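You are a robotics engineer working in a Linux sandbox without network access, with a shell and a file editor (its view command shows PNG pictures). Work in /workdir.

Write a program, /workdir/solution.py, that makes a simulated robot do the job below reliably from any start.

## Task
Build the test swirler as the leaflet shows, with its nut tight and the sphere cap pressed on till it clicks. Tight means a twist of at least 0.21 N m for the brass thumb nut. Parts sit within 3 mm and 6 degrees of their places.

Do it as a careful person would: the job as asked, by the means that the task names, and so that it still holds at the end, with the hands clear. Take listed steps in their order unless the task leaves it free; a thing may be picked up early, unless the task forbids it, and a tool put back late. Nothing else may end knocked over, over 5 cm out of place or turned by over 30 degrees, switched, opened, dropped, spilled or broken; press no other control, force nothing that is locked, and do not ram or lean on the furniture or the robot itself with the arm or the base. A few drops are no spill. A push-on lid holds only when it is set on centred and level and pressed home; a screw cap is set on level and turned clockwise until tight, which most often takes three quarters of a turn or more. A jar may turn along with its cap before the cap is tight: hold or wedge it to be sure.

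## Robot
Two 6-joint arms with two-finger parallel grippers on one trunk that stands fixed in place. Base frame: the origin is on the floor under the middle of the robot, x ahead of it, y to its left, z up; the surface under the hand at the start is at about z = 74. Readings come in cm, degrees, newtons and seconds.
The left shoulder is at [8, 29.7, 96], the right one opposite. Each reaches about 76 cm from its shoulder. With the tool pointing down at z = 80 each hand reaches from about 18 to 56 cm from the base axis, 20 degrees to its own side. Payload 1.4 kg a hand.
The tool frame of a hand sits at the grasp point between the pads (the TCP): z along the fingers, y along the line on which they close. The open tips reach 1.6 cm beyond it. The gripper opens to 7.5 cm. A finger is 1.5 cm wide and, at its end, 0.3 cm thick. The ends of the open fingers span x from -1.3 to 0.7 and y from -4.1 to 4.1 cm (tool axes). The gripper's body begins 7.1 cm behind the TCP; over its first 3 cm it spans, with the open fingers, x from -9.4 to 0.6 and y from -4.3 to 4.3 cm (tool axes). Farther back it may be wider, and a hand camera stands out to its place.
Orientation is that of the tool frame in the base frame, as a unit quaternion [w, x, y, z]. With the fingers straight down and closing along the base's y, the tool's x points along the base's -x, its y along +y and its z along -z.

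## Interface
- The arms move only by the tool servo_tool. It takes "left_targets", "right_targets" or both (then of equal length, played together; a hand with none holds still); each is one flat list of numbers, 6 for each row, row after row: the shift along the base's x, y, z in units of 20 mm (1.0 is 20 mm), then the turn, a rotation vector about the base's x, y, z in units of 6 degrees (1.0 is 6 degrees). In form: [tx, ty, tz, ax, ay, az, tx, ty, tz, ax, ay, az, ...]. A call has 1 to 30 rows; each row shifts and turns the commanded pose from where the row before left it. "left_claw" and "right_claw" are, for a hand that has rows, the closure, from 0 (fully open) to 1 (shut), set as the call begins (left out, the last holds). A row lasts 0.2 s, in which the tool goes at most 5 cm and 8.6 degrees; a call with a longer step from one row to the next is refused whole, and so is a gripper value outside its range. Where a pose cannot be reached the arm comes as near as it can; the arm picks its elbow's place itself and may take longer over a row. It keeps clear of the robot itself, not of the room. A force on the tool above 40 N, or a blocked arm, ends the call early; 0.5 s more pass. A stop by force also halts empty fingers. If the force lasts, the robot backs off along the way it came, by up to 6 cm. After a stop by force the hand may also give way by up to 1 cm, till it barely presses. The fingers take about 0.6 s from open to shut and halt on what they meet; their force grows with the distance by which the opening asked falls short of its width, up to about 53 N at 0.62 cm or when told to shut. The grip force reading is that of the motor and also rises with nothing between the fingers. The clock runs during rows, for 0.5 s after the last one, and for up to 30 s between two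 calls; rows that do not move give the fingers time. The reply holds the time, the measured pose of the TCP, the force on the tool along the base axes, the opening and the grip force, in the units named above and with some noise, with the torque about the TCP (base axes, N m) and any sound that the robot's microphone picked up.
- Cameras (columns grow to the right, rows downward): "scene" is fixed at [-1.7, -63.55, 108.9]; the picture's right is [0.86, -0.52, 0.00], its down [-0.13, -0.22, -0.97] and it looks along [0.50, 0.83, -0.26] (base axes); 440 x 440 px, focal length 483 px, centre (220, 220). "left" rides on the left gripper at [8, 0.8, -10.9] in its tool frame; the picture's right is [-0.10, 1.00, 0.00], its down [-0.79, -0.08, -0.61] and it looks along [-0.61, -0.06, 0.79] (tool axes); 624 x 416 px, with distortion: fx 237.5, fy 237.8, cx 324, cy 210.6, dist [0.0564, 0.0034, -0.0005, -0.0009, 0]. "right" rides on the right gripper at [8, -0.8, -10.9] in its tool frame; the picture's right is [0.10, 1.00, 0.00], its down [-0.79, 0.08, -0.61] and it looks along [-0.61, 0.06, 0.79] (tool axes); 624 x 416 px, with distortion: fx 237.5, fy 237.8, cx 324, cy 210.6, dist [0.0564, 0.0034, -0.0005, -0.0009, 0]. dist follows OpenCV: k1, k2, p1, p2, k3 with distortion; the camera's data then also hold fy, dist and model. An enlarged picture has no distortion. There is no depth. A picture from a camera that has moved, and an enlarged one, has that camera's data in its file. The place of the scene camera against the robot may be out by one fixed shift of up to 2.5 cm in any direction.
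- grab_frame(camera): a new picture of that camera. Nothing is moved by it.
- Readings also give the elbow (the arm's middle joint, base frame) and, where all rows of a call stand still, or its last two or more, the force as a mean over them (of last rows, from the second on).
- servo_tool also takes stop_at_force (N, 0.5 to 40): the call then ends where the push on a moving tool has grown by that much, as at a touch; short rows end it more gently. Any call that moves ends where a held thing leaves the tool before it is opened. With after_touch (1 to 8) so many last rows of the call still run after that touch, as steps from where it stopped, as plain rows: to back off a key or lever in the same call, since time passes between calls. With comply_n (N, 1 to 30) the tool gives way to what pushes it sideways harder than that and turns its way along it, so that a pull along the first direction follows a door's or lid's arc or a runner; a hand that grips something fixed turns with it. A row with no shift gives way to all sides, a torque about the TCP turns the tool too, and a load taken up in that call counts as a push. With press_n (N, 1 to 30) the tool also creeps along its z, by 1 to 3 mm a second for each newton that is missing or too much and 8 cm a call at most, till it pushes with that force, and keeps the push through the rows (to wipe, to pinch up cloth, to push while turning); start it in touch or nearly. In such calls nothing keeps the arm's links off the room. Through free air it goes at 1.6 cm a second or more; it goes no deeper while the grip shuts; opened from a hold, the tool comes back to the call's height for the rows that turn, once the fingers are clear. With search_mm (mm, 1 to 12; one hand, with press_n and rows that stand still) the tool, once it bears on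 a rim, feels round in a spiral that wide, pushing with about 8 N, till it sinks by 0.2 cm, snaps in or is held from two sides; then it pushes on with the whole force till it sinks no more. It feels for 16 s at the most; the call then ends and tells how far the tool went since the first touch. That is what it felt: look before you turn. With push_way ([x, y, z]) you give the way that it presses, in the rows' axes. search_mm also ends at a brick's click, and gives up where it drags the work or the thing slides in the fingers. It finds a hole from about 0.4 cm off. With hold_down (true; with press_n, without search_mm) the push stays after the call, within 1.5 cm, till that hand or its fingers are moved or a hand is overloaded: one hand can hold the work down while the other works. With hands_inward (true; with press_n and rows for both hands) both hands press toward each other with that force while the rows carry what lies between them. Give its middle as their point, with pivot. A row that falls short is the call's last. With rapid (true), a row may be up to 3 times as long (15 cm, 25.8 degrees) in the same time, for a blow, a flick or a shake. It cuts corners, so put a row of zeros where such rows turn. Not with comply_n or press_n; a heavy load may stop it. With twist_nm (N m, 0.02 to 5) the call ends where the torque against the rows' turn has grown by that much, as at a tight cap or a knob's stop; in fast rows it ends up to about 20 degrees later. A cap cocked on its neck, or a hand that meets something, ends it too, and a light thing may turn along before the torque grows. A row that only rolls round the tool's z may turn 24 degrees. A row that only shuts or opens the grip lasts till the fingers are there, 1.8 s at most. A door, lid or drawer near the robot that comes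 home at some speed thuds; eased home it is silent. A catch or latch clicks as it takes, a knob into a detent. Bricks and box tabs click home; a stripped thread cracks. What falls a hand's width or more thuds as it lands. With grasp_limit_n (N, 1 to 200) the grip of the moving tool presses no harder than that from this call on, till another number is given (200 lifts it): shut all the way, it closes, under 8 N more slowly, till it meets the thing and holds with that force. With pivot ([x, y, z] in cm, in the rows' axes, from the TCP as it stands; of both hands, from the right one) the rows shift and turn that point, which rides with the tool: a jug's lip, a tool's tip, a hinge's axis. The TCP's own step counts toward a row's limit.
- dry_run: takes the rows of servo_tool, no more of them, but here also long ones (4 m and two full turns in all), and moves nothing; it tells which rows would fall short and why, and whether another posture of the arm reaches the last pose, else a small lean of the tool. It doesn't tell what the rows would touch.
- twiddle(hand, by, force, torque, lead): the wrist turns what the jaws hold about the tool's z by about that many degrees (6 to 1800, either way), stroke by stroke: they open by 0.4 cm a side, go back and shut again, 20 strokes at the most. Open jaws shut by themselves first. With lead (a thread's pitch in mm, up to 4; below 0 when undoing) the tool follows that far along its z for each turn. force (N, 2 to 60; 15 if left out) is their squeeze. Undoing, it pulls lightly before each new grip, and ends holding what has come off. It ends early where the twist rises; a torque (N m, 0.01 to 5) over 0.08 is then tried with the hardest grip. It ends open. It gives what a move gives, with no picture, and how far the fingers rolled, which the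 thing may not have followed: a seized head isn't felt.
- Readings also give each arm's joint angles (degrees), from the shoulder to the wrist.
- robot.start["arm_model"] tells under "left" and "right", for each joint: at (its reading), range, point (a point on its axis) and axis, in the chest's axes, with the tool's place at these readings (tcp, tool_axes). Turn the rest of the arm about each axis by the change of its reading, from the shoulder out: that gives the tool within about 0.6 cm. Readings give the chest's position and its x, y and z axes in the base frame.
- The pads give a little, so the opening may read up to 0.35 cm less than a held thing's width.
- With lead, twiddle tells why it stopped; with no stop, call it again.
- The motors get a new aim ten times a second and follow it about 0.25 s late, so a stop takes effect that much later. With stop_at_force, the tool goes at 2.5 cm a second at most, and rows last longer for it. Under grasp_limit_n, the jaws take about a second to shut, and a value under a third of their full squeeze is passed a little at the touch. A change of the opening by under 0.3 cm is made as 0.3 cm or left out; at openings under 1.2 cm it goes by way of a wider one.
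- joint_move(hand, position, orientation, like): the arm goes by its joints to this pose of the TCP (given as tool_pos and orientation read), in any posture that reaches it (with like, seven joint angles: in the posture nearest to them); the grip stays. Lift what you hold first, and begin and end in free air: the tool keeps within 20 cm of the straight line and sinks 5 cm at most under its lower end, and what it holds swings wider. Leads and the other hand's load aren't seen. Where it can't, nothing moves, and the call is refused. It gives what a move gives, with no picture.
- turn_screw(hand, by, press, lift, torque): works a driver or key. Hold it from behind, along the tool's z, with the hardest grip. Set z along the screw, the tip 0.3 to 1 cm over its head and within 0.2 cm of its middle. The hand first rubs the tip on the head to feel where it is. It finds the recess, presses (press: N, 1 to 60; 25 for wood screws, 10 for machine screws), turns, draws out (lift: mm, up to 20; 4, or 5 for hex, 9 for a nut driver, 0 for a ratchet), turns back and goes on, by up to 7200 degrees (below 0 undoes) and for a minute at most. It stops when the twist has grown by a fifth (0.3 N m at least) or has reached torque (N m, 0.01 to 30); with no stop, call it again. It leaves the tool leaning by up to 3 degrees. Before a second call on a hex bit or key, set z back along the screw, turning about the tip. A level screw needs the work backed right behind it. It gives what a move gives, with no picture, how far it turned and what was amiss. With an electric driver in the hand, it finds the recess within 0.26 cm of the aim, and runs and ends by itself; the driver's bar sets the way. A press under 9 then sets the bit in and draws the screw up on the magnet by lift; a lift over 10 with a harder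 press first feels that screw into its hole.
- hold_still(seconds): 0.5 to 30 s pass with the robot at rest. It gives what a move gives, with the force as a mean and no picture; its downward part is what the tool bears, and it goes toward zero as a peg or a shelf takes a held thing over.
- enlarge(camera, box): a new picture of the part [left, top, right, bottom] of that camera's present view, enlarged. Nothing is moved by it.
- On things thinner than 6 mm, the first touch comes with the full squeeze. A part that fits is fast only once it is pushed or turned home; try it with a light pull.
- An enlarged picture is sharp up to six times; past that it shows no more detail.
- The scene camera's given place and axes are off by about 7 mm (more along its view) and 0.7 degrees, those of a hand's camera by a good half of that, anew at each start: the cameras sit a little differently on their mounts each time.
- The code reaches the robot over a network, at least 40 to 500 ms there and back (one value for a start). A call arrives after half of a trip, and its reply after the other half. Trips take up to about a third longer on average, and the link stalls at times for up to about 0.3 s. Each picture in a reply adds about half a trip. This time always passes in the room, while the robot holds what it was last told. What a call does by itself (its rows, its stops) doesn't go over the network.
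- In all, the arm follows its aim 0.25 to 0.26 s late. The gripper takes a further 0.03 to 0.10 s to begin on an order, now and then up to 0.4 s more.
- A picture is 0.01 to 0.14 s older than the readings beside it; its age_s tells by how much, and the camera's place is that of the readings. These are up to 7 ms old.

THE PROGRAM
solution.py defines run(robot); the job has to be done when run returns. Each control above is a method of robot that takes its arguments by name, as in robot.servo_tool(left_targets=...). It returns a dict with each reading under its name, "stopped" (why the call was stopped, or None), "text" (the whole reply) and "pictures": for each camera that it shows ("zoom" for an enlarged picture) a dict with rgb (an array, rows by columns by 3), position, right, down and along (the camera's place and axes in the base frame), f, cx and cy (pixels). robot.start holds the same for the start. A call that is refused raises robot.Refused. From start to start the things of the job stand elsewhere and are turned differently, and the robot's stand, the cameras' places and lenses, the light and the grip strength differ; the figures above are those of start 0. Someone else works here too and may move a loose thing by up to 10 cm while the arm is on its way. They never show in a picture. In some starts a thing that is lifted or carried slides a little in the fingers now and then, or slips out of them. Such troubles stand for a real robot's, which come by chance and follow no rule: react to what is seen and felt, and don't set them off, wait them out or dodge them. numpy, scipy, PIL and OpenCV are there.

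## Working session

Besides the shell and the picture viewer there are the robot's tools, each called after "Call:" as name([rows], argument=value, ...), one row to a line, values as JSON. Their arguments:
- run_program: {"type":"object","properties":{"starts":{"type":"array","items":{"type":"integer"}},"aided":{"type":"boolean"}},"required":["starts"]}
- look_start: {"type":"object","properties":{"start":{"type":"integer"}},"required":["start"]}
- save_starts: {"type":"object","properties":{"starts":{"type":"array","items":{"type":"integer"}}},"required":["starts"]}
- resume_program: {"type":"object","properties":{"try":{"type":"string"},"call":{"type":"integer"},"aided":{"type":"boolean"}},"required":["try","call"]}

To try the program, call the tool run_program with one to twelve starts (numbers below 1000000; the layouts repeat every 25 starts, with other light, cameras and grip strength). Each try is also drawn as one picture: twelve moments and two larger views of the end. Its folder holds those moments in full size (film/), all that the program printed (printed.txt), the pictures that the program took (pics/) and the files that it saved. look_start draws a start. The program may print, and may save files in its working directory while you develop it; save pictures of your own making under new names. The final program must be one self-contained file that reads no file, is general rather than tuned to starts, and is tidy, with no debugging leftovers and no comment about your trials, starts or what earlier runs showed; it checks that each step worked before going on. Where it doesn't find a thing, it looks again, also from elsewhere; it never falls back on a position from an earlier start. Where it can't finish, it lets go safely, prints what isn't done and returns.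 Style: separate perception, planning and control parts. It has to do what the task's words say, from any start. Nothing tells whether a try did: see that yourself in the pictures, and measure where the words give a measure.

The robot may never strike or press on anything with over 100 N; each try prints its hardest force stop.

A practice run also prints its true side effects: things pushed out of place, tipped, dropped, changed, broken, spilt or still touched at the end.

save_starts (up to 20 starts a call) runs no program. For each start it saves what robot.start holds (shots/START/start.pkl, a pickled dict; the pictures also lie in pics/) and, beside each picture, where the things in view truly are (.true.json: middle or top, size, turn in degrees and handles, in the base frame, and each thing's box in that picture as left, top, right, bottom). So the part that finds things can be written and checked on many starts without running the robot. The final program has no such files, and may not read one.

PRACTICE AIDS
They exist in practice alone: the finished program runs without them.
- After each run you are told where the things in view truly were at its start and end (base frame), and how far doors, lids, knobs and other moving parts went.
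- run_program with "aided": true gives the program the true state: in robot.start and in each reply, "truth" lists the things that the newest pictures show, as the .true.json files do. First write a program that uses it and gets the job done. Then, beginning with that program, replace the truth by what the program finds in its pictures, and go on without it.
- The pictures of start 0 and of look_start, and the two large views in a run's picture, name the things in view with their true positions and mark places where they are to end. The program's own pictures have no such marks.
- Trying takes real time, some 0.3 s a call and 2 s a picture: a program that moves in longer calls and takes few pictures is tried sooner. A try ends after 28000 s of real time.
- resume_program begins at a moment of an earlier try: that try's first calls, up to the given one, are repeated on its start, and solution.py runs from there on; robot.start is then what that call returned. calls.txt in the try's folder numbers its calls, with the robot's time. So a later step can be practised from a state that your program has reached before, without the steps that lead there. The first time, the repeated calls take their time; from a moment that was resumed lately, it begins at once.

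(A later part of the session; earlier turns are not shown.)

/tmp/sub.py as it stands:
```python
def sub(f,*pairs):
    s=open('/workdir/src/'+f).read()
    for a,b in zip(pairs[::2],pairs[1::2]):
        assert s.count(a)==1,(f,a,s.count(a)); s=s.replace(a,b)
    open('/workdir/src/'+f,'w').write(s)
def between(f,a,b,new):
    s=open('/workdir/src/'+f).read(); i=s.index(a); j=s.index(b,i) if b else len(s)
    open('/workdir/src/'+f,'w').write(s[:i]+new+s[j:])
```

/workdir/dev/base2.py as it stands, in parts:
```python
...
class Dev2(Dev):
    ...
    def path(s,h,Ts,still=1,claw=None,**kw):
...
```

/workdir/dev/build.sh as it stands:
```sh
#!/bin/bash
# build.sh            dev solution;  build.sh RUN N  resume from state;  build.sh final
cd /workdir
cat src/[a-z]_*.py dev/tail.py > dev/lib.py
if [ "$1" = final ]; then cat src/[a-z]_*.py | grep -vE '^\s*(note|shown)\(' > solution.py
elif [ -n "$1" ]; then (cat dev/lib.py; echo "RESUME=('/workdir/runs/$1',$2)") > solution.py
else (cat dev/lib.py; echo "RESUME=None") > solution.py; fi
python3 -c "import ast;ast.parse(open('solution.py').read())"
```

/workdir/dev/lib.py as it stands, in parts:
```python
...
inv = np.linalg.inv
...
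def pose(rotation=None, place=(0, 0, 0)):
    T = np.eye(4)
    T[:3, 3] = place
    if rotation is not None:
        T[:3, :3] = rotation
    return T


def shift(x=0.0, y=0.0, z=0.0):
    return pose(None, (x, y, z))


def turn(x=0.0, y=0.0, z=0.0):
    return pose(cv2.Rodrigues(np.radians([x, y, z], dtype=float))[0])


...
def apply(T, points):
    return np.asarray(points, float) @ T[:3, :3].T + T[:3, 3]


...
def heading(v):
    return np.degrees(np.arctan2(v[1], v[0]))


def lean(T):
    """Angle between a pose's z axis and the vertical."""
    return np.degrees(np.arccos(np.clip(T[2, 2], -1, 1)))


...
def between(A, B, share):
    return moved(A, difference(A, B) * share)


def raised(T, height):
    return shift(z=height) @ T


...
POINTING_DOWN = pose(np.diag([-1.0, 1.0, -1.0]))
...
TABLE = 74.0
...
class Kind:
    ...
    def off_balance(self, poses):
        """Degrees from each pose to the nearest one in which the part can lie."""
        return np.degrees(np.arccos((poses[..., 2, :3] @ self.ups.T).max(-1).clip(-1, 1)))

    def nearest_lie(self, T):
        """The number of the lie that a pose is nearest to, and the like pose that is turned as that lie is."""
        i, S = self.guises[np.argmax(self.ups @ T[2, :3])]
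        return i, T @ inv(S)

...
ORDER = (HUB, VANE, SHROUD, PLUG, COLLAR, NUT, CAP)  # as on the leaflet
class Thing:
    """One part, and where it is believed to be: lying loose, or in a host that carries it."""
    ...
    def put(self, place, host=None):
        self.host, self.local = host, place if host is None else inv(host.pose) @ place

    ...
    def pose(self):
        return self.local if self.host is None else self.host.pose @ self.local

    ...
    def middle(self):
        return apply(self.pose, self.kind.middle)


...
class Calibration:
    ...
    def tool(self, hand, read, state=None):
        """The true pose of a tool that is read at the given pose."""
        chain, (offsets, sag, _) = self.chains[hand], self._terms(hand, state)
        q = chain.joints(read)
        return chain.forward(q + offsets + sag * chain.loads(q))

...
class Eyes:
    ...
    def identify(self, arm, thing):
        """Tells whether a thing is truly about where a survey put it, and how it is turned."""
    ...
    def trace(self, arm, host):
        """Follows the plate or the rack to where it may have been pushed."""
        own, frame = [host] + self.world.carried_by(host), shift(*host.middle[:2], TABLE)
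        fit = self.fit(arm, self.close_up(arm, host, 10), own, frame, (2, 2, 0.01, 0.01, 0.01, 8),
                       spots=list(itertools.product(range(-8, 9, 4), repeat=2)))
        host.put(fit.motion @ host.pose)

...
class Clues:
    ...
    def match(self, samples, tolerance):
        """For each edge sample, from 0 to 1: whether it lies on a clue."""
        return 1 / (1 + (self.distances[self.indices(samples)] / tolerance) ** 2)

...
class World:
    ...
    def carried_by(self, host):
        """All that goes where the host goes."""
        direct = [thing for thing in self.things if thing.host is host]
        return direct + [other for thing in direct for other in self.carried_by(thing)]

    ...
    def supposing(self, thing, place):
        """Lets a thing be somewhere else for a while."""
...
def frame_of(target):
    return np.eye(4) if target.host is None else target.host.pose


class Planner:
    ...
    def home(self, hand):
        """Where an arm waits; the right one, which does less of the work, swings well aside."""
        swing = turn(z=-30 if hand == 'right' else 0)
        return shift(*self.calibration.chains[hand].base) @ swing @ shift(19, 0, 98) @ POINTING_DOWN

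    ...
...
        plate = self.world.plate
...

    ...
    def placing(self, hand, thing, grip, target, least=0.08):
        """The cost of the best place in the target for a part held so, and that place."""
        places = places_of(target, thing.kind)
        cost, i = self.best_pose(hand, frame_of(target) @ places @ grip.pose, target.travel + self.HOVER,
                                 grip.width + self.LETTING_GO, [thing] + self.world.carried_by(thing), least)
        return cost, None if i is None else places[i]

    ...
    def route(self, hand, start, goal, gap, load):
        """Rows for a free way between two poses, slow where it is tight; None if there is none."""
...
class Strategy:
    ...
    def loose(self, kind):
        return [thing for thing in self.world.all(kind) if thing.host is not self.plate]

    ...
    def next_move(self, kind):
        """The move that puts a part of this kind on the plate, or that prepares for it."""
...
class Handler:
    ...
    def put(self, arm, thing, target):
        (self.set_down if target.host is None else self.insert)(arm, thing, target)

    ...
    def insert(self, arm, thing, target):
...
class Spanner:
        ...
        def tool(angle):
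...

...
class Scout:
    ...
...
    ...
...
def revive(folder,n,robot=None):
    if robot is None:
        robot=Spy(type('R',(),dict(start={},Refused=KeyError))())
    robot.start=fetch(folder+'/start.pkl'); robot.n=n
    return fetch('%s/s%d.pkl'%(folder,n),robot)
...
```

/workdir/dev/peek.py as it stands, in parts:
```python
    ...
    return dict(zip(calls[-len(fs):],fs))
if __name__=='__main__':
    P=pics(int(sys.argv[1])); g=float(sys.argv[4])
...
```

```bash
                + np.maximum(15 - room, 0) / 12 + abs(roll) / 300)
        return np.where((room > self.JOINT_ROOM) & (lowest_point(tools, self.HAND_HULL) > TABLE), cost, np.inf)

    def way_out(self, thing):
        """How far a part is lifted straight up when it is taken; off the rod, if it is on it."""
        plate = self.world.plate
        on_rod = thing is not plate and norm((thing.middle - plate.middle)[:2]) < thing.kind.radius / 2
        return max(self.APPROACH, on_rod * (TABLE + ROD_TOP + self.HOVER - lowest_point(thing.pose, thing.kind.points)))

''')
between('k_plan.py','    def transfer(','    def sweep(','''    def options(self, things, target):
        """Each hand, thing and grip that might serve: the least that it can cost, first, and its fixed part."""
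        kind = things[0].kind
        places = frame_of(target) @ places_of(target, kind)
        for thing, hand in itertools.product(things, HANDS):
            grips, spins = kind.grips_at(thing.pose), kind.symmetries
            if not target.spinning:
                grips, spins = [grip._replace(pose=S @ grip.pose) for grip in grips for S in spins], np.eye(4)[None]
            held = np.reshape([grip.pose for grip in grips], (-1, 1, 4, 4))
            postures = (self.posture_costs(hand, thing.pose @ spins @ held, self.way_out(thing)).min(1)
                        + self.posture_costs(hand, places @ held, target.travel + self.HOVER).min(1))
            for grip, posture in zip(grips, postures):
                key = hand, thing, grip.width, round(lean(grip.pose))
                fixed = grip.cost + 0.5 * HANDS.index(hand) + self.setbacks[key]
                yield fixed + posture, fixed, hand, thing, grip, spins, key

    def transfer(self, things, target, below=np.inf):
        """The best way to take one of the things into the target in one grip; None if none costs below this."""
        best, placings = None, {}
        options = sorted(self.options(things, target), key=lambda option: option[0]) if len(target.places) else []
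        for least, fixed, hand, thing, grip, spins, key in options:
            if least >= below:
                break
            if (hand, grip.pose.tobytes()) not in placings:
                placings[hand, grip.pose.tobytes()] = self.placing(hand, thing, grip, target)[0]
            for opening in (self.OPENING, self.TIGHT_OPENING):
                cost = fixed + placings[hand, grip.pose.tobytes()] + 2 * (self.OPENING - opening)
                if cost < below:
                    taking, i = self.best_pose(hand, thing.pose @ spins @ grip.pose, self.way_out(thing),
                                               grip.width + opening, [thing])
                    if cost + taking < below:
                        below = cost + taking
                        best = Transfer(below, hand, thing, grip._replace(pose=spins[i] @ grip.pose), opening, key)
        return best

    def peering(self, hand, hover, gap, thing, host):
        """Free poses near hover from which the camera sees the host past the thing in the hand; the best first."""
        offsets = np.array([(0, 0, 0), (0, 0, -1.5)] + [
            turn(z=angle)[:3, :3] @ (away, 0, drop)
            for away in (4, 7, 10, 13, 17) for angle in range(0, 360, 30) for drop in (0, -4, -8)])
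        marks = points_of([host] + self.world.carried_by(host), np.eye(4))
        marks = marks[norm((marks - hover[:3, 3])[:, :2], axis=1) < 10][::17]
        covers = Group([(hand_shape(gap), np.eye(4)), (thing.kind.shape, thing.local)])
        points = np.vstack([hand_points(gap), apply(thing.local, thing.kind.points)])
        camera, given = self.calibration.mount(hand), []

        def merit(offset):
            local = apply(inv(shift(*offset) @ hover), marks)
            ahead = apply(inv(camera), local)
            seen = (abs(ahead[:, :2]) < ahead[:, 2:] * [1.1, 0.8]).all(1) & ~covers.hides(camera[:3, 3], local)
            return min(seen.mean(), 0.45) - norm(offset) / 150

        reached = self.joint_room(hand, np.array([shift(*offset) @ hover for offset in offsets])) > 1
        for offset in sorted(offsets[reached], key=merit, reverse=True):
            tool = shift(*offset) @ hover
            if (all(norm(offset - other) > 5 for other in given)
                    and (not offset[:2].any() or self.room(hand, [tool], points, 0, [thing])[0] > self.ROOM)):
                note('  peering', merit(offset), offset)
                given.append(offset)
                yield tool

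''')
E
python3 /tmp/w1.py
cat > src/l_strategy.py <<'E'
# =============================================================================
# Planning: which move comes next
# =============================================================================

Move = namedtuple('Move', 'transfer target')


def on_table(spot, kind, lies, every=30):
    """The poses of a part that lies so at a spot, in all headings."""
    return [shift(*spot, TABLE) @ turn(z=angle) @ lie
            for lie in lies for angle in ([0] if kind.round(lie) else range(0, 360, every))]


class Strategy:
    EASY = 2.2  # a transfer that costs more is worth a move that prepares it
    GAIN = 0.7  # by how much such a move has to make it cheaper
    SPOTS = np.array(list(itertools.product(np.arange(26.0, 60), np.arange(-26.0, 42))))
    PLAIN_GRIP = VANE.grips[1][0]  # upright, by the faces

    def __init__(self, world, planner):
        self.world, self.planner, self.plate = world, planner, world.plate

    def loose(self, kind):
        return [thing for thing in self.world.all(kind) if thing.host is not self.plate]

    def strays(self):
        return [vane for vane in self.world.all(VANE) if vane.host is None]

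    def places_in(self, host, kind):
        """The vacant places of a host as a target; without those that a fallen vane is near."""
        return Target(host, [place for place in self.world.vacant(host, kind)
                             if all(norm((host.pose @ place)[:2, 3] - vane.middle[:2]) > 5 for vane in self.strays())],
                      kind.travel)

    def move(self, things, *targets, below=np.inf):
        """The cheapest move of one of the things into one of the targets."""
        best = None
        for target in targets:
            transfer = self.planner.transfer(things, target, below)
            if transfer:
                best, below = Move(transfer, target), transfer.cost
        return best

    def next_move(self, kind):
        """The move that puts a part of this kind on the plate, or that prepares for it."""
        seats = self.places_in(self.plate, kind)
        if kind is not VANE:
            thing = self.loose(kind)[0]
            return self.settle_plate() or self.deliver(thing, seats) or self.tip_up(thing) or self.uncover(thing)
        for vane in self.strays():
            move = self.deliver(vane, seats, self.places_in(self.world.rack, VANE)) or self.uncover(vane)
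            if move:
                return move
        vanes = [vane for vane in self.loose(VANE) if vane.host]
        return vanes and (self.settle_plate() or self.prepared(self.move(vanes, seats), partial(self.help_vanes, vanes)))

    def prepared(self, direct, prepare):
        """The direct move, unless it is hard and another one can make it easier."""
        cost = direct.transfer.cost if direct else np.inf
        return (cost > self.EASY and prepare(cost - self.GAIN)) or direct

    def deliver(self, thing, *targets):
        return self.prepared(self.move([thing], *targets), partial(self.relay, thing, targets))

    def relay(self, thing, targets, to_beat):
        """Takes a part to a spot on the table from which a target is easier to reach."""
        best, least = None, to_beat + 2.5
        for spot in self.free_spots(thing)[:16]:
            for place in on_table(spot, thing.kind, thing.kind.rests, 45):
                with self.world.supposing(thing, place):
                    onward = self.move([thing], *targets, below=min(to_beat, least))
                there = onward and self.move([thing], Target(None, [place], 0), below=least - onward.transfer.cost)
                if there:
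                    best, least = there, there.transfer.cost + onward.transfer.cost
        return best

    def tip_up(self, thing):
        """Sets a part that has fallen over down at a handy spot, as nearly upright as one grip allows."""
        spots = self.free_spots(thing)[:6]
        for angle in range(0, 181, 12):
            lie = thing.kind.laid(turn(y=angle))
            move = self.move([thing], *[Target(None, on_table(spot, thing.kind, [lie]), 0) for spot in spots])
            if move:
                return move
        return None

    def uncover(self, thing):
        """Takes away a neighbour of a part that the fingers can't get at."""
        neighbours = [other for other in self.world.things if other is not thing and other.kind in ORDER
                      and norm((other.middle - thing.middle)[:2]) < other.kind.radius + thing.kind.reach + 2]
        for other in sorted(neighbours, key=lambda other: norm(other.middle - thing.middle)):
            if other.host is None:
                move = self.set_aside(other, thing.middle[:2])
            else:
                hosts = [self.world.rack] + [self.plate] * (other.host is not self.plate)
                move = thing.kind is other.kind and self.move([other], *[self.places_in(host, VANE) for host in hosts])
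            if move:
                return move
        return None

    def free_spots(self, thing, reserved=None):
        """Places on the table with room for a thing and the hand round it, the handiest first."""
        grid = self.SPOTS
        room = self.world.room_on_table(grid, [thing]) - thing.kind.radius
        if reserved is not None:
            room = np.minimum(room, norm(grid - reserved, axis=1) - PLATE.radius - thing.kind.radius)
        reach = np.max([norm(grid - chain.base, axis=1) for chain in self.planner.calibration.chains.values()], 0)
        cost = np.maximum(reach - 42, 0) / 5 + np.maximum(5 - room, 0)
        spots = np.zeros((0, 2))
        for i in np.argsort(cost):
            if room[i] > 0.8 and (norm(grid[i] - spots, axis=1) > 4).all():
                spots = np.vstack([spots, grid[i]])
        return spots

    def set_aside(self, thing, reserved):
        """Takes a part out of the way, well clear of a spot."""
        for spot in self.free_spots(thing, reserved)[:10]:
            move = self.move([thing], Target(None, on_table(spot, thing.kind, thing.kind.rests[:1]), 0))
            if move:
                return move
        return None

    def put_away(self, arm, thing):
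        """Where a part that is in the hand can be left; None if there is no such place."""
        kind, spots = thing.kind, self.free_spots(thing)[:30]
        targets = [self.places_in(self.world.rack, kind)] + [
            Target(None, on_table(spot, kind, lies), 0) for lies in (kind.rests, kind.lies) for spot in spots]
        for target in targets:
            if target.places and self.planner.placing(arm.hand, thing, grip_on(arm, thing), target)[1] is not None:
                return target
        return None

    def work_costs(self, spots):
        """How bad spots are for the plate, by the left arm's reach and its room to turn above them."""
        reach = norm(spots - self.planner.calibration.chains['left'].base, axis=-1)
        overhead = self.world.surroundings.distance(np.c_[spots, np.full(len(spots), TABLE + 24)])
        return np.maximum(reach - 42, 0) + np.maximum(32 - reach, 0) + np.maximum(15 - overhead, 0)

    def settle_plate(self):
        """A move toward having the plate at a good spot for the work; None if it is at one."""
        plate, here = self.plate, self.plate.pose[:2, 3]
        if self.work_costs(here[None])[0] < 2.5:
            return None
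        small = [thing for thing in self.world.things if thing.host is None and thing.kind in ORDER]
        spots = self.SPOTS[self.work_costs(self.SPOTS) < 1.5]
        spots = spots[self.world.room_on_table(spots, [plate] + small) > PLATE.radius + 1.2]
        gaps = np.array([norm(spots - thing.middle[:2], axis=1) - thing.kind.radius - PLATE.radius
                         for thing in small] + [np.full(len(spots), 9.0)])
        room = np.minimum(self.world.room_on_table(spots, [plate] + small) - PLATE.radius,
                          np.where(gaps > 1, gaps, 9).min(0))
        costs = (self.work_costs(spots) + 4 * (gaps <= 1).sum(0) + np.maximum(3 - room, 0)
                 + norm(spots - here, axis=1) / 20)
        for i in np.argsort(costs)[:30:3]:
            target = Target(None, [shift(*spots[i], TABLE)], 0)
            blockers = [thing for thing, gap in zip(small, gaps[:, i]) if gap <= 1]
            move = self.set_aside(blockers[0], spots[i]) if blockers else self.move([plate], target)
            if move:
                return move
        return None

    def plain_cost(self, vane):
        return self.planner.best_pose('left', vane.pose @ VANE.symmetries @ self.PLAIN_GRIP.pose, Planner.APPROACH,
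                                      self.PLAIN_GRIP.width + Planner.OPENING, [vane])[0]

    def help_vanes(self, vanes, to_beat):
        """Turns the plate if a vane is handy, else takes a vane to a handier slot of the rack."""
        handiest = min(vanes, key=self.plain_cost)
        if self.plain_cost(handiest) < 1.2:
            return self.turn_plate(handiest, to_beat)
        rack, options = self.world.rack, []
        for slot in self.places_in(rack, VANE).places:
            with self.world.supposing(handiest, rack.pose @ slot):
                options.append((self.plain_cost(handiest), slot))
        handy = [slot for cost, slot in options if cost < min(1.2, min(c for c, _ in options) + 0.2)]
        return self.move(vanes, Target(rack, handy, SLOT_DEPTH))

    def turn_plate(self, vane, to_beat):
        """Turns the plate so that most of its vacant slots are easy to reach."""
        plate, vacant, options = self.plate, self.world.vacant(self.plate, VANE), []
        if any(norm(stray.middle - plate.middle) < PLATE.reach + VANE.reach for stray in self.strays()):
            return None
        for angle in range(-180, 180, 20):
            place = plate.pose @ turn(z=angle)
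            with self.world.supposing(plate, place):
                costs = [self.planner.placing('left', vane, self.PLAIN_GRIP, Target(plate, [seat], SLOT_DEPTH))[0]
                         for seat in vacant]
            if min(costs) + self.plain_cost(vane) < min(to_beat, self.EASY):
                options.append((np.minimum(costs, 3).sum() + abs(angle) / 400, place))
        for _, place in sorted(options, key=lambda option: option[0]):
            move = self.move([plate], Target(None, [place], 0, spinning=False))
            if move:
                return move
        return None


E
cat > /tmp/w2.py <<'E'
import sys; sys.path.insert(0,'/tmp')
from sub import sub, between
between('m_control.py','class Trouble','def pose_read','''class Trouble(Exception):
    """A step didn't work."""


def mislaid(thing, what):
    """The trouble of a thing that isn't where it was believed to be; it counts as missing from now on."""
    thing.lose()
    return Trouble(what % thing.kind.name)


''')
sub('m_control.py','''by what it touches
''','''by what it touches
        self.grasp = 0.0  # the gap at which the fingers have shut on something
''','''    @property
    def twist(self):''','''    @property
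    def squeezing(self):
        return self.reply[self.hand + '_finger_force'] > 15

    @property
    def twist(self):''','''            if self.call('servo_tool', **options)['stopped']:
                note('STOP', self.reply['stopped'])
                self.lift, self.touching = 0.0, False
                return False
''','''            stopped = self.call('servo_tool', **options)['stopped'] or ''
            if self.grasp and (self.gap < self.grasp / 2 or 'left the tool' in stopped):
                self.grasp, self.lift, self.touching = 0.0, 0.0, False
                raise Trouble('a part has slipped out of the %s hand' % self.hand)
            if stopped:
                note('STOP', stopped[:60])
                self.lift, self.touching = 0.0, False
                return False
''','''        self.follow([], rest=3, gap=gap, touching=self.touching)
''','''        self.grasp = 0.0
        self.follow([], rest=3, gap=gap, touching=self.touching)
''','''        self.follow([], rest=6, gap=0)
''','''        self.follow([], rest=6, gap=0, touching=self.touching)
        self.grasp = self.gap
''')
sub('n_job.py','''    NUDGES = ((0, 0), (0, 0), (0.15, 0), (-0.15, 0), (0, 0.15), (0, -0.15))  # of each try at a seat
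''','''    NUDGES = ((0, 0), (0, 0), (0.22, 0), (-0.22, 0), (0, 0.2), (0, -0.2), (0.45, 0), (-0.45, 0))  # of each try at a seat
''')
between('n_job.py','    def rise(','    def park(','''    def rise(self, arm):
        """Straight up, till the hand and its load are above all that stands on the table."""
        lack = AIRSPACE[2] - lowest_point(arm.pose, self.outline(arm)[0])
        if lack > 0:
            arm.glide(self.planner.lifted(arm.hand, arm.pose, arm.pose[2, 3] + lack + 1), 1.5)

    def back_off(self, arm):
        """Takes a hand up; if it carries nothing, it first lets go of what it may have shut on."""
        if arm.squeezing and not self.world.carried_by(arm):
            arm.strain(0)
            arm.open(max(arm.gap + Planner.LETTING_GO, 1.5))
        self.rise(arm)

''')
between('n_job.py','    def carry(','    @staticmethod\n    def press(','''    def carry(self, move):
        arm, thing = self.arm(move.transfer.hand), move.transfer.thing
        self.take(arm, thing, move.transfer.grip, move.transfer.opening)
        self.put(arm, thing, move.target)

    def put(self, arm, thing, target):
        (self.set_down if target.host is None else self.insert)(arm, thing, target)

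    def reach(self, arm, thing, grip, opening):
        """Shuts the fingers on a part; gives its pose as seen, and the tool's before they shut."""
        arm.open(grip.width + opening)
        self.travel(arm, raised(thing.pose @ grip.pose, Planner.APPROACH))
        seen = self.eyes.locate(arm, thing)
        if seen is None:
            raise mislaid(thing.host or thing, 'the %s is not where it was')
        goal = seen @ grip.pose
        arm.glide(raised(goal, Planner.APPROACH - 0.8))
        if not arm.glide(raised(goal, 0.5), 0.5, stop_at_force=12):
            raise mislaid(thing, 'the fingers met something at the %s')
        arm.glide(goal, 0.4)
        arm.settle(goal, 0.12)
        if np.ptp(apply(thing.pose, thing.kind.points)[:, 2]) < self.THIN:
            arm.glide(raised(goal, -0.45), 0.2, touching=True)
            seen = raised(seen, lowest_point(arm.pose, FINGERTIP_POINTS) - lowest_point(seen, thing.kind.points))
        before = arm.pose
        arm.shut()
        note('shut', thing.kind.name, arm.gap, grip.width, difference(goal, before)[:3], difference(goal, arm.pose))
        if abs(arm.gap + 0.12 - grip.width) > 0.3:
            raise mislaid(thing, 'the fingers missed the %s')
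        return seen, before

    def take(self, arm, thing, grip, opening):
        way_out = self.planner.way_out(thing)
        seen, before = self.reach(arm, thing, grip, opening)
        if thing.host is not None:
            again = self.eyes.locate(arm, thing)
            note('again', again is not None and to_step(inv(seen) @ again))
            seen = seen if again is None else again
        self.hold(arm, thing, seen)
        weight = sum(part.kind.weight for part in self.world.carried_by(arm))
        if weight > 2:
            arm.strain(weight)
        arm.glide(raised(before, way_out if weight < 5 else 2.5), 0.7)
        note('lifted', difference(before, arm.pose), arm.reply[arm.hand + '_ft_force'])

    @staticmethod
    def hold(arm, thing, seen):
        """The closing fingers have centred the thing between them."""
        thing.put(seen, arm)
        thing.local = shift(y=-apply(thing.local, thing.kind.middle)[1]) @ thing.local

    def best_place(self, arm, thing, target):
        place = self.planner.placing(arm.hand, thing, grip_on(arm, thing), target, -0.3)[1]
        if place is None:
            raise Trouble('no place for the %s as it is held' % thing.kind.name)
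        return place

    def set_down(self, arm, thing, target):
        place = self.best_place(arm, thing, target)
        goal = place @ inv(thing.local)
        self.travel(arm, raised(goal, 2.5))
        arm.glide(raised(goal, 1.2), 0.5)
        arm.glide(raised(goal, -0.3), 0.3, touching=True)
        note('down', difference(goal, arm.pose), arm.reply[arm.hand + '_ft_force'])
        self.release(arm, thing, place, None)

    def abandon(self, arm, thing):
        """Lowers a part onto whatever is under it and lets go."""
        arm.glide(raised(arm.pose, TABLE - lowest_point(arm.pose, self.outline(arm)[0])), 0.5, stop_at_force=8)
        self.release(arm, thing, thing.pose, None)

    def insert(self, arm, thing, target):
        short = []  # how far from home each try was held up
        for nudge in self.NUDGES:
            place = self.best_place(arm, thing, target)
            goal = self.line_up(arm, thing, target, place)
            goal = shift(*apply(turn(z=heading(goal[:3, 1]) - 90), (*nudge, 0)) + thing.aim_off) @ goal
            short.append(self.lower(arm, goal, target.travel))
            if short[-1] < self.HOME and (thing.kind is not CAP or self.press(arm)):
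                return self.release(arm, thing, target.host.pose @ place, target.host)
            arm.glide(raised(goal, target.travel + Planner.HOVER))
            if thing.kind is PLUG and np.less(short, 1.5).sum() > 2:
                shroud = self.world.all(SHROUD)[0]
                shroud.put(shroud.pose)
                raise Trouble('the shroud is in the way of the neck plug')
        raise Trouble('the %s does not go in' % thing.kind.name)

    def line_up(self, arm, thing, target, place):
        """Brings a part over its place; gives the tool's pose with the part home."""
        height = target.travel + Planner.HOVER
        hover = raised(target.host.pose @ place @ inv(thing.local), height + 1.5)
        for tool in itertools.islice(self.planner.peering(arm.hand, hover, arm.gap, thing, target.host), 3):
            self.travel(arm, tool)
            host = self.eyes.standing(arm, target.host, self.eyes.close_up(arm, target.host, 1))
            if host is not None:
                if norm(difference(arm.pose, hover)[:2]) > 2:
                    self.travel(arm, raised(host @ place @ inv(thing.local), height))
                return host @ place @ inv(self.eyes.held(arm, thing))
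        raise mislaid(target.host, 'the %s is not where it was')

    def lower(self, arm, goal, travel):
        """Lowers a part into the mouth of its seat and on; gives how far from home it has come to rest."""
        arm.glide(raised(goal, travel + 1.3))
        arm.glide(raised(goal, travel + 0.45), 0.4)
        arm.settle(raised(goal, travel + 0.45))
        note('mouth', difference(raised(goal, travel + 0.45), arm.pose))
        inside = raised(goal, max(travel - 1.5, -0.3))
        arm.glide(inside, 0.25, stop_at_force=12, touching=True)
        note('in', difference(inside, arm.pose), arm.reply[arm.hand + '_ft_force'])
        if travel > 1.2 and difference(inside, arm.pose)[2] < 0.75:
            arm.glide(raised(goal, -0.3), 0.5, stop_at_force=12, touching=True)
            note('home', difference(goal, arm.pose), arm.reply[arm.hand + '_ft_force'])
        miss = difference(goal, arm.pose)
        return max(miss[2], norm(miss[:2]) - 0.2)

''')
sub('n_job.py','''# of each try at a seat
''','''# of each try at a seat
    HOME = 0.45  # a part that rests nearer than this has gone in
    THIN = 0.7  # a part that lies flatter is taken with the fingertips touching down
''')
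between('n_job.py','    def tighten(','    def stroke(self, arm','''    def tighten(self, nut):
        handler, arm = self.handler, self.handler.arm('left')
        stack = [nut.host] + handler.world.carried_by(nut.host)
        gap = self.GRIP.width + Planner.LETTING_GO + 0.3
        span = handler.planner.stroke(arm.hand, nut.pose @ self.GRIP.pose, gap, stack)
        if span is None or span[0] - span[1] < 50:
            raise Trouble('there is no room to turn the nut')
        first, last = span
        seen, _ = handler.reach(arm, nut, self.GRIP._replace(pose=turn(z=first) @ self.GRIP.pose), Planner.OPENING)
        axis = shift(*seen[:2, 3], seen[2, 3] - nut.local[2, 3]) @ turn(z=heading(seen[:3, 0]))

        def tool(angle):
            return axis @ shift(z=nut.local[2, 3]) @ turn(z=angle) @ self.GRIP.pose

        while True:
            self.stroke(arm, nut, tool, first, last)
            arm.strain(0)
            arm.open(gap)
            if self.ended():
                break
            arm.follow([tool(angle) for angle in np.linspace(last, first, 2 + (first - last) // 8)[1:]])
            arm.settle(tool(first), 0.12)
            arm.shut()
        arm.glide(raised(arm.pose, Planner.APPROACH))
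        note('screwed', self.turned, self.gains()[1][-8:])
        reached, self.twists = self.gains()[1][-10:].max(), []
        if reached < self.NEEDED:
            raise Trouble('the nut does not get tight')

''')
sub('n_job.py','def stroke(self, arm, tool,','def stroke(self, arm, nut, tool,','''            angle -= step
''','''            angle -= step
            nut.local = raised(nut.local, -min(PITCH * step / 360, nut.local[2, 3] - NUT_HOME))
''')
sub('o_scout.py','''    def look_round(self):
        views = []
        for arm in self.handler.arms.values():
            self.handler.rise(arm)
        for hand, spots in self.LOOKOUTS.items():
            arm = self.handler.arm(hand)
            for spot in spots:
                self.face(arm, (*spot, TABLE), 40)
                views.append(self.eyes.view(arm))
        return views
''','''    def circle(self, arm, spot, count):
        """Takes the camera round a spot, and stops at each viewpoint."""
        for tool in self.planner.spread(arm.hand, self.viewpoints(arm, spot), spot, count):
            self.handler.travel(arm, tool)
            yield

    def free_arm(self, spot):
        """An empty hand to look at a spot with, the nearer one if it can be."""
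        hand = 'left' if spot[1] > -3 else 'right'
        arm = self.handler.arm(other_hand(hand) if self.world.carried_by(self.handler.arms[hand]) else hand)
        self.handler.rise(arm)
        if arm.gap < FULL_GAP - 0.5:
            arm.open(FULL_GAP)
        return arm

    def look_round(self):
        views = []
        for arm in self.handler.arms.values():
            self.handler.rise(arm)
        for hand, spots in self.LOOKOUTS.items():
            for spot in spots:
                with suppress(Trouble):
                    arm = self.handler.arm(hand)
                    self.face(arm, (*spot, TABLE), 40)
                    views.append(self.eyes.view(arm))
        return views
''','self.find_missing(views, self.world.plate.middle)','self.find_kit(views)','candidates(PLATE)[:3]','candidates(PLATE, PLATE.lies)[:3]')
between('o_scout.py','    def find_missing(',None,'''    def find_kit(self, views):
        """Searches the views, and then new ones, for all that is missing."""
        for attempt in range(4):
            if attempt:
                views += self.look_round()
            survey = self.eyes.survey(views[-8:] if attempt else views)
            for thing in self.world.missing():
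                for place in self.candidates(survey, thing.kind, thing.kind.lies[:1], self.world.plate.middle):
                    if self.identify(thing, place) or (attempt and self.inspect(thing, place[:3, 3], self.CLOSE)):
                        break
            if not self.world.missing():
                return
        raise Trouble('not to be found: ' + ', '.join(thing.kind.name for thing in self.world.missing()))

    def candidates(self, survey, kind, lies, near):
        """The likeliest poses of a part by a survey; likelier near a point."""
        found = sorted(survey.candidates(kind, lies), key=lambda pair: norm(pair[1][:2, 3] - near[:2]) / 60 - pair[0])
        note('candidates', kind.name, [(round(float(s), 2), T[:2, 3].round().tolist()) for s, T in found])
        return [place for _, place in found if self.world.unclaimed(place[:3, 3])][:3]

    def identify(self, thing, place, pushed=False):
        """Tells whether a thing stands at a place or, if it may have been pushed, near it."""
        arm = self.free_arm(place[:3, 3])
        self.face(arm, apply(place, thing.kind.middle), 10)
        with self.world.supposing(thing, place):
            if pushed and not self.eyes.identify(arm, thing):
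                self.eyes.trace(arm, thing)
            found = self.eyes.identify(arm, thing) and [thing.pose]
        if found:
            thing.put(*found)
        return bool(found)

    def inspect(self, thing, spot, radius):
        """Looks for a part round a spot from several sides, however it lies; tells whether it is found."""
        if thing.kind not in ORDER:
            return False
        arm, spot = self.free_arm(spot), np.r_[spot[:2], max(spot[2], TABLE + 1.5)]
        clues = [self.eyes.clues(arm, spot, radius + thing.kind.reach / 2) for _ in self.circle(arm, spot, 4)]
        hunches = [T for _, T in self.world.homes(thing) if norm(T[:2, 3] - spot[:2]) < radius]
        sureness, place = Search(thing.kind, clues, self.world).near(spot, radius + 3, hunches)
        note('* inspected', thing.kind.name, spot, radius, '->', sureness, apply(place, thing.kind.middle), lean(place))
        if radius > self.CLOSE:
            return sureness > self.WORTH_A_LOOK and self.inspect(thing, apply(place, thing.kind.middle), self.CLOSE)
        if sureness > self.SURE:
            self.world.lodge(thing, place)
        return not thing.missing

    def haunts(self, thing):
        """Spots to look for a part that has fallen or been moved, the likeliest first, with their radii."""
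        last = np.r_[apply(thing.last_pose, thing.kind.middle)[:2], TABLE]
        yield last, self.WIDE
        yield apply(thing.last_pose, thing.kind.middle), self.CLOSE
        for place in self.candidates(self.eyes.survey(self.look_round()), thing.kind, thing.kind.lies, last):
            yield place[:3, 3], self.CLOSE
        for host in sorted((self.world.plate, self.world.rack), key=lambda host: norm(host.middle - last)):
            yield host.pose[:3, 3], self.WIDE
        for spot in last + ring(1.7 * self.WIDE, 0, 15)[::2, :3]:
            if self.world.surroundings.may_hold(spot):
                yield spot, self.WIDE

    def recover(self, thing):
        """Finds a thing again."""
        if thing.kind in ORDER:
            found = any(self.inspect(thing, *haunt) for haunt in self.haunts(thing))
        else:
            found = self.identify(thing, thing.last_pose, pushed=True) or any(
                self.identify(thing, place, pushed=True) for place in self.candidates(
                    self.eyes.survey(self.look_round()), thing.kind, thing.kind.lies, thing.last_pose[:3, 3]))
        if not found:
            raise Trouble('the %s is not to be found' % thing.kind.name)

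    def check(self, arm, thing):
        """Makes sure that a part is where it was put; if it isn't, it counts as loose or as missing."""
        kind, tolerance = thing.kind, 0.3 if thing.kind is SHROUD else 0.55
        if thing.host is None:
            if kind.off_balance(thing.pose) > 1 or self.eyes.standing(arm, thing) is None:
                thing.lose()
            return
        fit = kind is not SHROUD and self.eyes.seated(arm, thing)
        note('seated', fit and fit.step)
        if fit and kind.apart(thing.pose, fit.pose) < tolerance:
            return
        fits = list(filter(None, [self.eyes.seated(arm, thing) for _ in self.circle(arm, thing.middle, 4)]))
        if len(fits) < 2:
            raise mislaid(thing, 'the %s is not to be seen in its seat')
        place = thing.pose @ from_step(fused(fits, Eyes.SEAT_DOUBT, np.repeat([0.05, 0.3], 3)))
        note('* checked', len(fits), difference(thing.pose, place), kind.apart(thing.pose, place))
        if kind.apart(thing.pose, place) > tolerance:
            thing.aim_off = 0.5 * (thing.aim_off + (thing.pose - place)[:3, 3] * [1, 1, 0])
            thing.put(place)
            raise Trouble('the %s does not sit well' % kind.name)


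''')
sub('o_scout.py','''(34, -32))}
''','''(34, -32))}
    WIDE, CLOSE = 10, 3  # radii to inspect
    WORTH_A_LOOK, SURE = 0.25, 0.36
''')
sub('k_plan.py','''    def carried_by(self''','''    def missing(self):
        return [thing for thing in self.things if thing.missing]

    def carried_by(self''')
between('p_job.py','class Job:','    def __init__','''class Job:
    PATIENCE, MOST_STEPS = 20, 130  # troubles and steps before giving up

''')
between('p_job.py','        self.strategy = Strategy','    def steps_left','''        self.strategy = Strategy(self.world, planner)
        self.handler = Handler(self.arms, self.world, planner, Eyes(self.world, calibration))
        self.scout, self.spanner = Scout(self.handler), Spanner(self.handler)
        self.explored = self.tight = False
        self.move = None  # the one that is under way
        self.unchecked = None  # an arm and the part that it has just put down

''')
between('p_job.py','    def advance(','def run(','''    def advance(self):
        """Does the one thing that is due."""
        if not self.explored:
            self.scout.explore()
            self.explored = True
        elif self.world.missing():
            self.recover(self.world.missing()[0])
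        elif self.unchecked:
            due, self.unchecked = self.unchecked, None
            self.scout.check(*due)
        elif self.in_hand():
            self.put_down(self.in_hand()[0])
        else:
            self.build(self.steps_left()[0][1])

    def recover(self, thing):
        self.scout.recover(thing)
        if thing.kind is SHROUD and thing.host:
            self.unchecked = self.scout.free_arm(thing.middle), thing

    def build(self, kind):
        move = self.move = self.strategy.next_move(kind) if kind else self.strategy.settle_plate()
        if move:
            self.handler.carry(move)
            self.move, self.unchecked = None, (self.arms[move.transfer.hand], move.transfer.thing)
        elif kind:
            raise Trouble('no grip takes the %s to its place' % kind.name)
        else:
            self.spanner.tighten(self.world.all(NUT)[0])
            self.tight = True

    def put_down(self, thing):
        """Ends a move that was broken off, or else leaves the part where it can be taken anew."""
        arm = self.handler.arm(thing.host.hand)
        target = self.move.target if self.move else self.strategy.put_away(arm, thing)
        if target is None:
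            raise Trouble('there is nowhere to leave the %s' % thing.kind.name)
        self.handler.put(arm, thing, target)
        self.move, self.unchecked = None, (arm, thing)

    def take_stock(self):
        """After a trouble: a move goes on only if its host has to be found first; else its grip is shunned."""
        slipped = [thing for thing in self.in_hand() if not thing.host.grasp]
        for thing in slipped:
            thing.lose()
        if self.move and not (self.in_hand() and self.move.target.host in self.world.missing()):
            self.handler.planner.setbacks[self.move.transfer.key] += not slipped
            self.move = None
        for arm in self.arms.values():
            with suppress(Trouble):
                self.handler.back_off(arm)

    def work(self):
        troubles = 0
        for _ in range(self.MOST_STEPS):
            if troubles >= self.PATIENCE or not (self.steps_left() or self.unchecked):
                break
            try:
                self.advance()
            except Exception as trouble:
                note('!! TROUBLE', trouble if isinstance(trouble, Trouble) else traceback.format_exc())
                print('Trouble:', trouble)
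                troubles += 1
                self.take_stock()

    def withdraw(self):
        """Leaves what the hands hold and takes them clear."""
        self.move = None
        for leave in (self.put_down, lambda thing: self.handler.abandon(thing.host, thing)):
            for thing in self.in_hand():
                with suppress(Trouble):
                    leave(thing)
        for arm in self.arms.values():
            with suppress(Trouble):
                self.handler.rise(arm)
                self.handler.park(arm)


''')
E
python3 /tmp/w2.py
python3 - <<'E'
s=open('/workdir/dev/tail.py').read()
s=s.replace("spied(Job,'take_stock',lambda j,t:note('!! TROUBLE',t))\n","")
s=s.replace("job.steps_left()[0][0]); keep","(job.steps_left() or [['end']])[0][0]); keep")
s=s.replace("'w',t.grip.width,","'w',t.grip.width+(t.opening<1)*10,")
s=s.replace("'identify','locate'","'identify','trace','locate'")
s=s.replace("DEPTH=[0]","def _search(s,*a):\n    if SPY is not None: keep((s.kind,[(c.picture,c.view.picture,c.view.hand,c.view.read) for c in s.clues],s.world,a),'search%d.pkl'%SPY.n)\nspied(Search,'near',_search)\nDEPTH=[0]")
s=s.replace("o.__dict__.pop('slopes',None)","o.__dict__.pop('slopes',None); o.__dict__.pop('grain',None)")
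open('/workdir/dev/tail.py','w').write(s)
E
dev/build.sh; python3 -m pyflakes solution.py 2>&1 | head; cd dev; python3 -c "
from lib import *
for k in (PLATE,)+ORDER: print(k.name,[len(g) for g in k.grips])
print([(g.width,round(lean(g.pose@POINTING_DOWN)),round(g.cost,2)) for g in CAP.grips[0]]); print([(g.width,round(lean(g.pose@POINTING_DOWN)),round(g.cost,2)) for g in CAP.grips[1]])"
```

```text
python3.13: No module named pyflakes
back plate [30]
hub [40, 61, 12]
vane [60, 40, 48]
shroud [20, 0]
neck plug [21, 20, 10]
collar [20, 40]
nut [20, 40, 20]
sphere cap [37, 10]
[(1.8, 87, 0), (1.8, 102, 0), (1.8, 112, np.float64(0.05)), (1.8, 122, np.float64(0.1)), (1.8, 129, np.float64(0.12)), (1.8, 135, np.float64(0.13)), (1.8, 142, np.float64(0.12)), (1.8, 87, 0), (1.8, 72, 0), (1.8, 102, 0), (1.8, 62, np.float64(0.05)), (1.8, 112, 0), (1.8, 52, np.float64(0.1)), (1.8, 122, np.float64(0.02)), (1.8, 45, np.float64(0.12)), (1.8, 39, np.float64(0.13)), (1.8, 32, np.float64(0.12)), (2.0, 87, 0.4), (2.0, 102, 0.4), (2.0, 72, 0.4), (2.0, 112, 0.4), (2.0, 62, 0.4), (2.0, 122, np.float64(0.43)), (2.0, 52, 0.4), (2.0, 129, np.float64(0.45)), (2.0, 135, np.float64(0.46)), (2.0, 142, np.float64(0.45)), (2.0, 87, 0.4), (2.0, 72, 0.4), (2.0, 102, 0.4), (2.0, 62, 0.4), (2.0, 112, 0.4), (2.0, 52, np.float64(0.43)), (2.0, 122, 0.4), (2.0, 45, np.float64(0.45)), (2.0, 39, np.float64(0.46)), (2.0, 32, np.float64(0.45))]
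[(2.0, 0, 0.4), (2.0, 15, 0.4), (2.0, 15, 0.4), (2.0, 25, 0.4), (2.0, 25, 0.4), (2.0, 35, 0.4), (2.0, 35, 0.4), (2.0, 42, 0.4), (2.0, 48, 0.4), (2.0, 55, 0.4)]
```

```bash
cd /workdir; python3 - <<'E'
import sys; sys.path.insert(0,'/tmp')
from sub import sub, between
between('o_scout.py','        with self.world.supposing(thing, place):','    def inspect(','''        thing.put(place)
        found = self.eyes.identify(arm, thing)
        if pushed and not found:
            self.eyes.trace(arm, thing)
            found = self.eyes.identify(arm, thing)
        if not found:
            thing.put(Thing.NOWHERE)
        return found

''')
E
dev/build.sh; cat > dev/plan.py <<'E'
"""dry planning on the explored worlds of earlier runs"""
import sys,glob,re; sys.path.insert(0,'/workdir/dev')
from lib import *
def explored(folder):
    ns=sorted(int(re.findall(r's(\d+)\.pkl',f)[0]) for f in glob.glob(folder+'/s[0-9]*.pkl'))
    for n in ns:
        j=revive(folder,n)
        if j.explored: break
    for t in j.world.things: t.__dict__.setdefault('aim_off',np.zeros(3)); t.last_host=t.last_pose=None
    j.handler.planner.setbacks=Counter(); return j
def step(j,kind,routes=True):
    P,W=j.handler.planner,j.world; t0=time.time(); m=j.strategy.next_move(kind); dt=time.time()-t0
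    if not m: return None,'NO MOVE %s'%kind.name
    t=m.transfer; th=t.thing; tool=th.pose@t.grip.pose; frm=th.middle
    place=frame_of(m.target)@P.placing(t.hand,th,t.grip,m.target)[1]; end=place@t.grip.pose; bad=''
    if routes:
        if P.route(t.hand,P.home(t.hand),raised(tool,3.5),t.grip.width+t.opening,[]) is None: bad+=' NOROUTE1'
        up=P.way_out(th) if th is not W.plate else 2.5
        th.put(raised(th.pose,up))
        if P.route(t.hand,raised(tool,up),raised(end,m.target.travel+(1.5 if m.target.host else 2.5)),t.grip.width,[th]+W.carried_by(th)) is None: bad+=' NOROUTE2'
    if th.kind.off_balance(place)>1:
        i,T=th.kind.nearest_lie(place); place=shift(*apply(place,th.kind.middle)[:2],TABLE)@turn(z=heading((T@inv(th.kind.lies[i]))[:3,0]))@th.kind.lies[i]; bad+=' tip'
    th.put(place,m.target.host)
    to=m.target.host.kind.name[-5:] if m.target.host else '(%.0f,%.0f L%.0f)'%(*th.middle[:2],lean(th.pose))
    return m,'%s%s%.1f w%.1f%s %.0f/%.0f>%s%s%s'%(th.kind.name.split()[-1][:3],t.hand[0].upper(),t.cost,t.grip.width,'t'*(t.opening<1),lean(tool@POINTING_DOWN),lean(end@POINTING_DOWN),to.replace('plate','P').replace('rack','R'),bad,' %.0fs'%dt*(dt>8))
def build(j,until=None):
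    out=[]
    for kind in ORDER:
        if kind is until: break
        while j.strategy.loose(kind) and len(out)<45:
            m,s=step(j,kind,until is None); out.append(s)
            if not m: return out
    return out
if __name__=='__main__':
    for f in sys.argv[1:]:
        out=build(explored(f)); print(f,len(out),' | '.join(s for s in out if not re.match(r'vanL(0\.|1\.[0-4]).*>P$',s)),flush=True)
E
(python3 dev/plan.py runs/024_start{0,1,2,3,4,5} > /tmp/p1.txt 2>&1 & python3 dev/plan.py runs/024_start{6,7,33,9,10,11} > /tmp/p2.txt 2>&1; wait); cat /tmp/p1.txt /tmp/p2.txt
```

```text
runs/024_start0 19 hubL1.9 w2.0 35/35>P | vanL1.9 w3.6 0/0>P | vanL0.8 w3.6 15/15>R | vanL1.9 w3.6 0/0>P | vanL1.5 w3.6 15/15>R | vanL2.1 w0.5 25/25>P | shrL1.5 w5.2 25/25>P | pluL1.0 w2.2 15/15>P | colR0.8 w2.2 0/0>(31,-3 L0) | colL0.6 w2.2 0/0>P | nutL0.3 w3.0 0/0>P | capL2.5 w2.0 35/52>(36,-3 L0) | capL0.8 w2.0 0/0>P
runs/024_start1 15 hubL1.3 w2.0 25/25>P | vanL0.6 w3.6 15/15>R | vanL0.8 w3.6 15/15>R | vanL1.5 w3.6 35/35>R | plaL1.2 w0.8 0/0>(50,23 L0) | vanL2.9 w3.6 55/55>R | NO MOVE vane
runs/024_start2 18 hubL1.9 w2.0 35/35>P | vanL1.8 w3.6 0/0>P | plaL1.0 w0.8 0/0>(45,13 L0) | shrL1.7 w5.2 42/42>P | pluL0.4 w2.2 0/0>P | colL0.6 w2.2 0/0>P | nutL0.2 w3.0 0/0>P | capR0.6 w1.8 0/0>(30,-10 L87) | capL2.5 w2.0 35/52>(31,6 L0) | capL0.7 w2.0 0/0>P
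runs/024_start3 21 plaL1.5 w0.8 25/25>(45,17 L0) | hubL1.3 w2.0 25/25>P | vanL1.8 w3.6 0/0>P | vanL0.8 w3.6 15/15>R | vanL0.8 w3.6 15/15>R | plaL1.0 w0.8 0/0>(45,17 L0) | shrL1.3 w5.2 25/25>P | pluL0.3 w2.2 0/0>P | colL2.0 w2.2 42/42>(42,4 L0) | colL0.4 w2.2 0/0>P | nutL1.5 w3.0 35/35>P | capL2.4 w2.0 48/39>(30,12 L0) | capL0.6 w2.0 0/0>P
runs/024_start4 22 plaL0.9 w0.8 15/15>(44,13 L0) | hubL1.4 w2.0 25/25>P | vanL1.8 w3.6 0/0>P | vanL0.8 w3.6 15/15>R | vanL1.2 w3.6 25/25>R | plaL1.0 w0.8 0/0>(44,13 L0) | vanL1.9 w3.6 42/42>R | shrL1.7 w5.2 42/42>P | pluL0.4 w2.2 0/0>P | colL0.5 w2.2 0/0>P | nutL0.5 w3.0 0/0>P | capR1.3 w1.8 15/15>(30,-4 L87) | capL2.4 w2.0 35/52>(35,-3 L0) | capL0.7 w2.0 0/0>P
runs/024_start5 20 hubL0.0 w2.0 0/0>(34,0 L0) | plaL1.7 w0.8 35/35>(44,13 L0) | hubL1.5 w2.0 25/25>P | vanL1.7 w0.5 25/25>P | vanL1.9 w3.6 0/0>P | vanL1.0 w3.6 25/25>R | shrL2.0 w5.2 48/48>P | pluL0.6 w2.2 0/0>P | colL0.7 w2.2 0/0>P | nutL1.5 w3.0 35/35>P | capL0.9 w1.8 15/15>(34,4 L87) | capL2.4 w2.0 48/39>(34,4 L0) | capL0.7 w2.0 0/0>P
runs/024_start6 20 plaL1.4 w0.8 15/15>(35,3 L0) | hubL1.4 w2.0 25/25>P | plaL1.1 w0.8 0/0>(35,3 L0) | vanL1.0 w3.6 25/25>R | shrL1.4 w5.2 25/25>P | pluR1.0 w2.2 0/0>P | colL0.5 w2.2 0/0>P | nutR0.8 w3.0 0/0>P | capR1.4 w1.8 15/15>(43,-12 L87) 10s | capL2.5 w2.0 48/39>(31,16 L0) | capL0.6 w2.0 0/0>P
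runs/024_start7 19 plaL0.9 w0.8 15/15>(41,7 L0) | hubL1.9 w2.0 35/35>P | vanL1.8 w3.6 0/0>P | plaL1.0 w0.8 0/0>(41,7 L0) | shrL1.5 w5.2 35/35>P | pluL2.0 w2.2 42/42>P | colL0.6 w2.2 0/0>P | nutR1.6 w3.0 25/25>P | capR0.8 w1.8 0/0>(33,-1 L87) | capL2.4 w2.0 48/39>(33,-1 L0) | capL0.7 w2.0 0/0>P
runs/024_start33 20 plaL0.9 w0.8 15/15>(43,10 L0) | hubL1.4 w2.0 25/25>P | plaL1.2 w0.8 0/0>(43,10 L0) | vanL1.0 w3.6 25/25>R | shrL1.5 w5.2 25/25>P | pluL0.6 w2.2 0/0>P | colR0.8 w2.2 0/0>(30,-8 L0) | colL0.6 w2.2 0/0>P | nutL0.3 w3.0 0/0>P | capR2.9 w2.0 48/39>(30,-8 L0) | capL0.7 w2.0 0/0>P
runs/024_start9 22 plaL2.0 w0.8 48/48>(38,28 L0) | hubL1.5 w2.0 25/25>P | vanL1.1 w3.6 25/25>R | plaL1.0 w0.8 0/0>(38,28 L0) | vanL1.1 w3.6 25/25>R | vanL2.4 w3.6 35/35>R | shrR1.0 w5.2 0/0>(47,0 L0) | shrL1.2 w5.2 0/0>P | pluL0.1 w2.2 0/0>P | colL0.7 w2.2 0/0>P | nutL1.5 w3.0 35/35>P | capL2.4 w2.0 48/39>(36,12 L0) | capL0.4 w2.0 0/0>P
runs/024_start10 21 capL1.1 w1.8 0/0>(35,4 L87) | plaL1.2 w0.8 15/15>(46,16 L0) | hubL1.4 w2.0 25/25>P | vanL0.7 w3.6 15/15>R | vanL0.7 w3.6 15/15>R | vanL1.6 w0.5 15/15>P | vanL1.0 w3.6 25/25>R | vanL2.0 w3.6 0/0>P | shrL1.6 w5.2 35/35>P | pluL0.5 w2.2 0/0>P | colL0.5 w2.2 0/0>P | nutL0.3 w3.0 0/0>P | capR3.0 w2.0 35/52>(40,1 L0) | capL0.7 w2.0 0/0>P
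runs/024_start11 18 capL0.1 w1.8 0/0>(30,-10 L87) | plaL0.9 w0.8 15/15>(44,14 L0) | hubL1.3 w2.0 25/25>P | vanL1.7 w0.5 15/15>P | vanL1.8 w3.6 0/0>P | shrL1.3 w5.2 25/25>P | pluL0.3 w2.2 0/0>P | colL0.4 w2.2 0/0>P | nutL0.2 w3.0 0/0>P | capR3.0 w2.0 35/52>(35,0 L0) | capL0.6 w2.0 0/0>P
```

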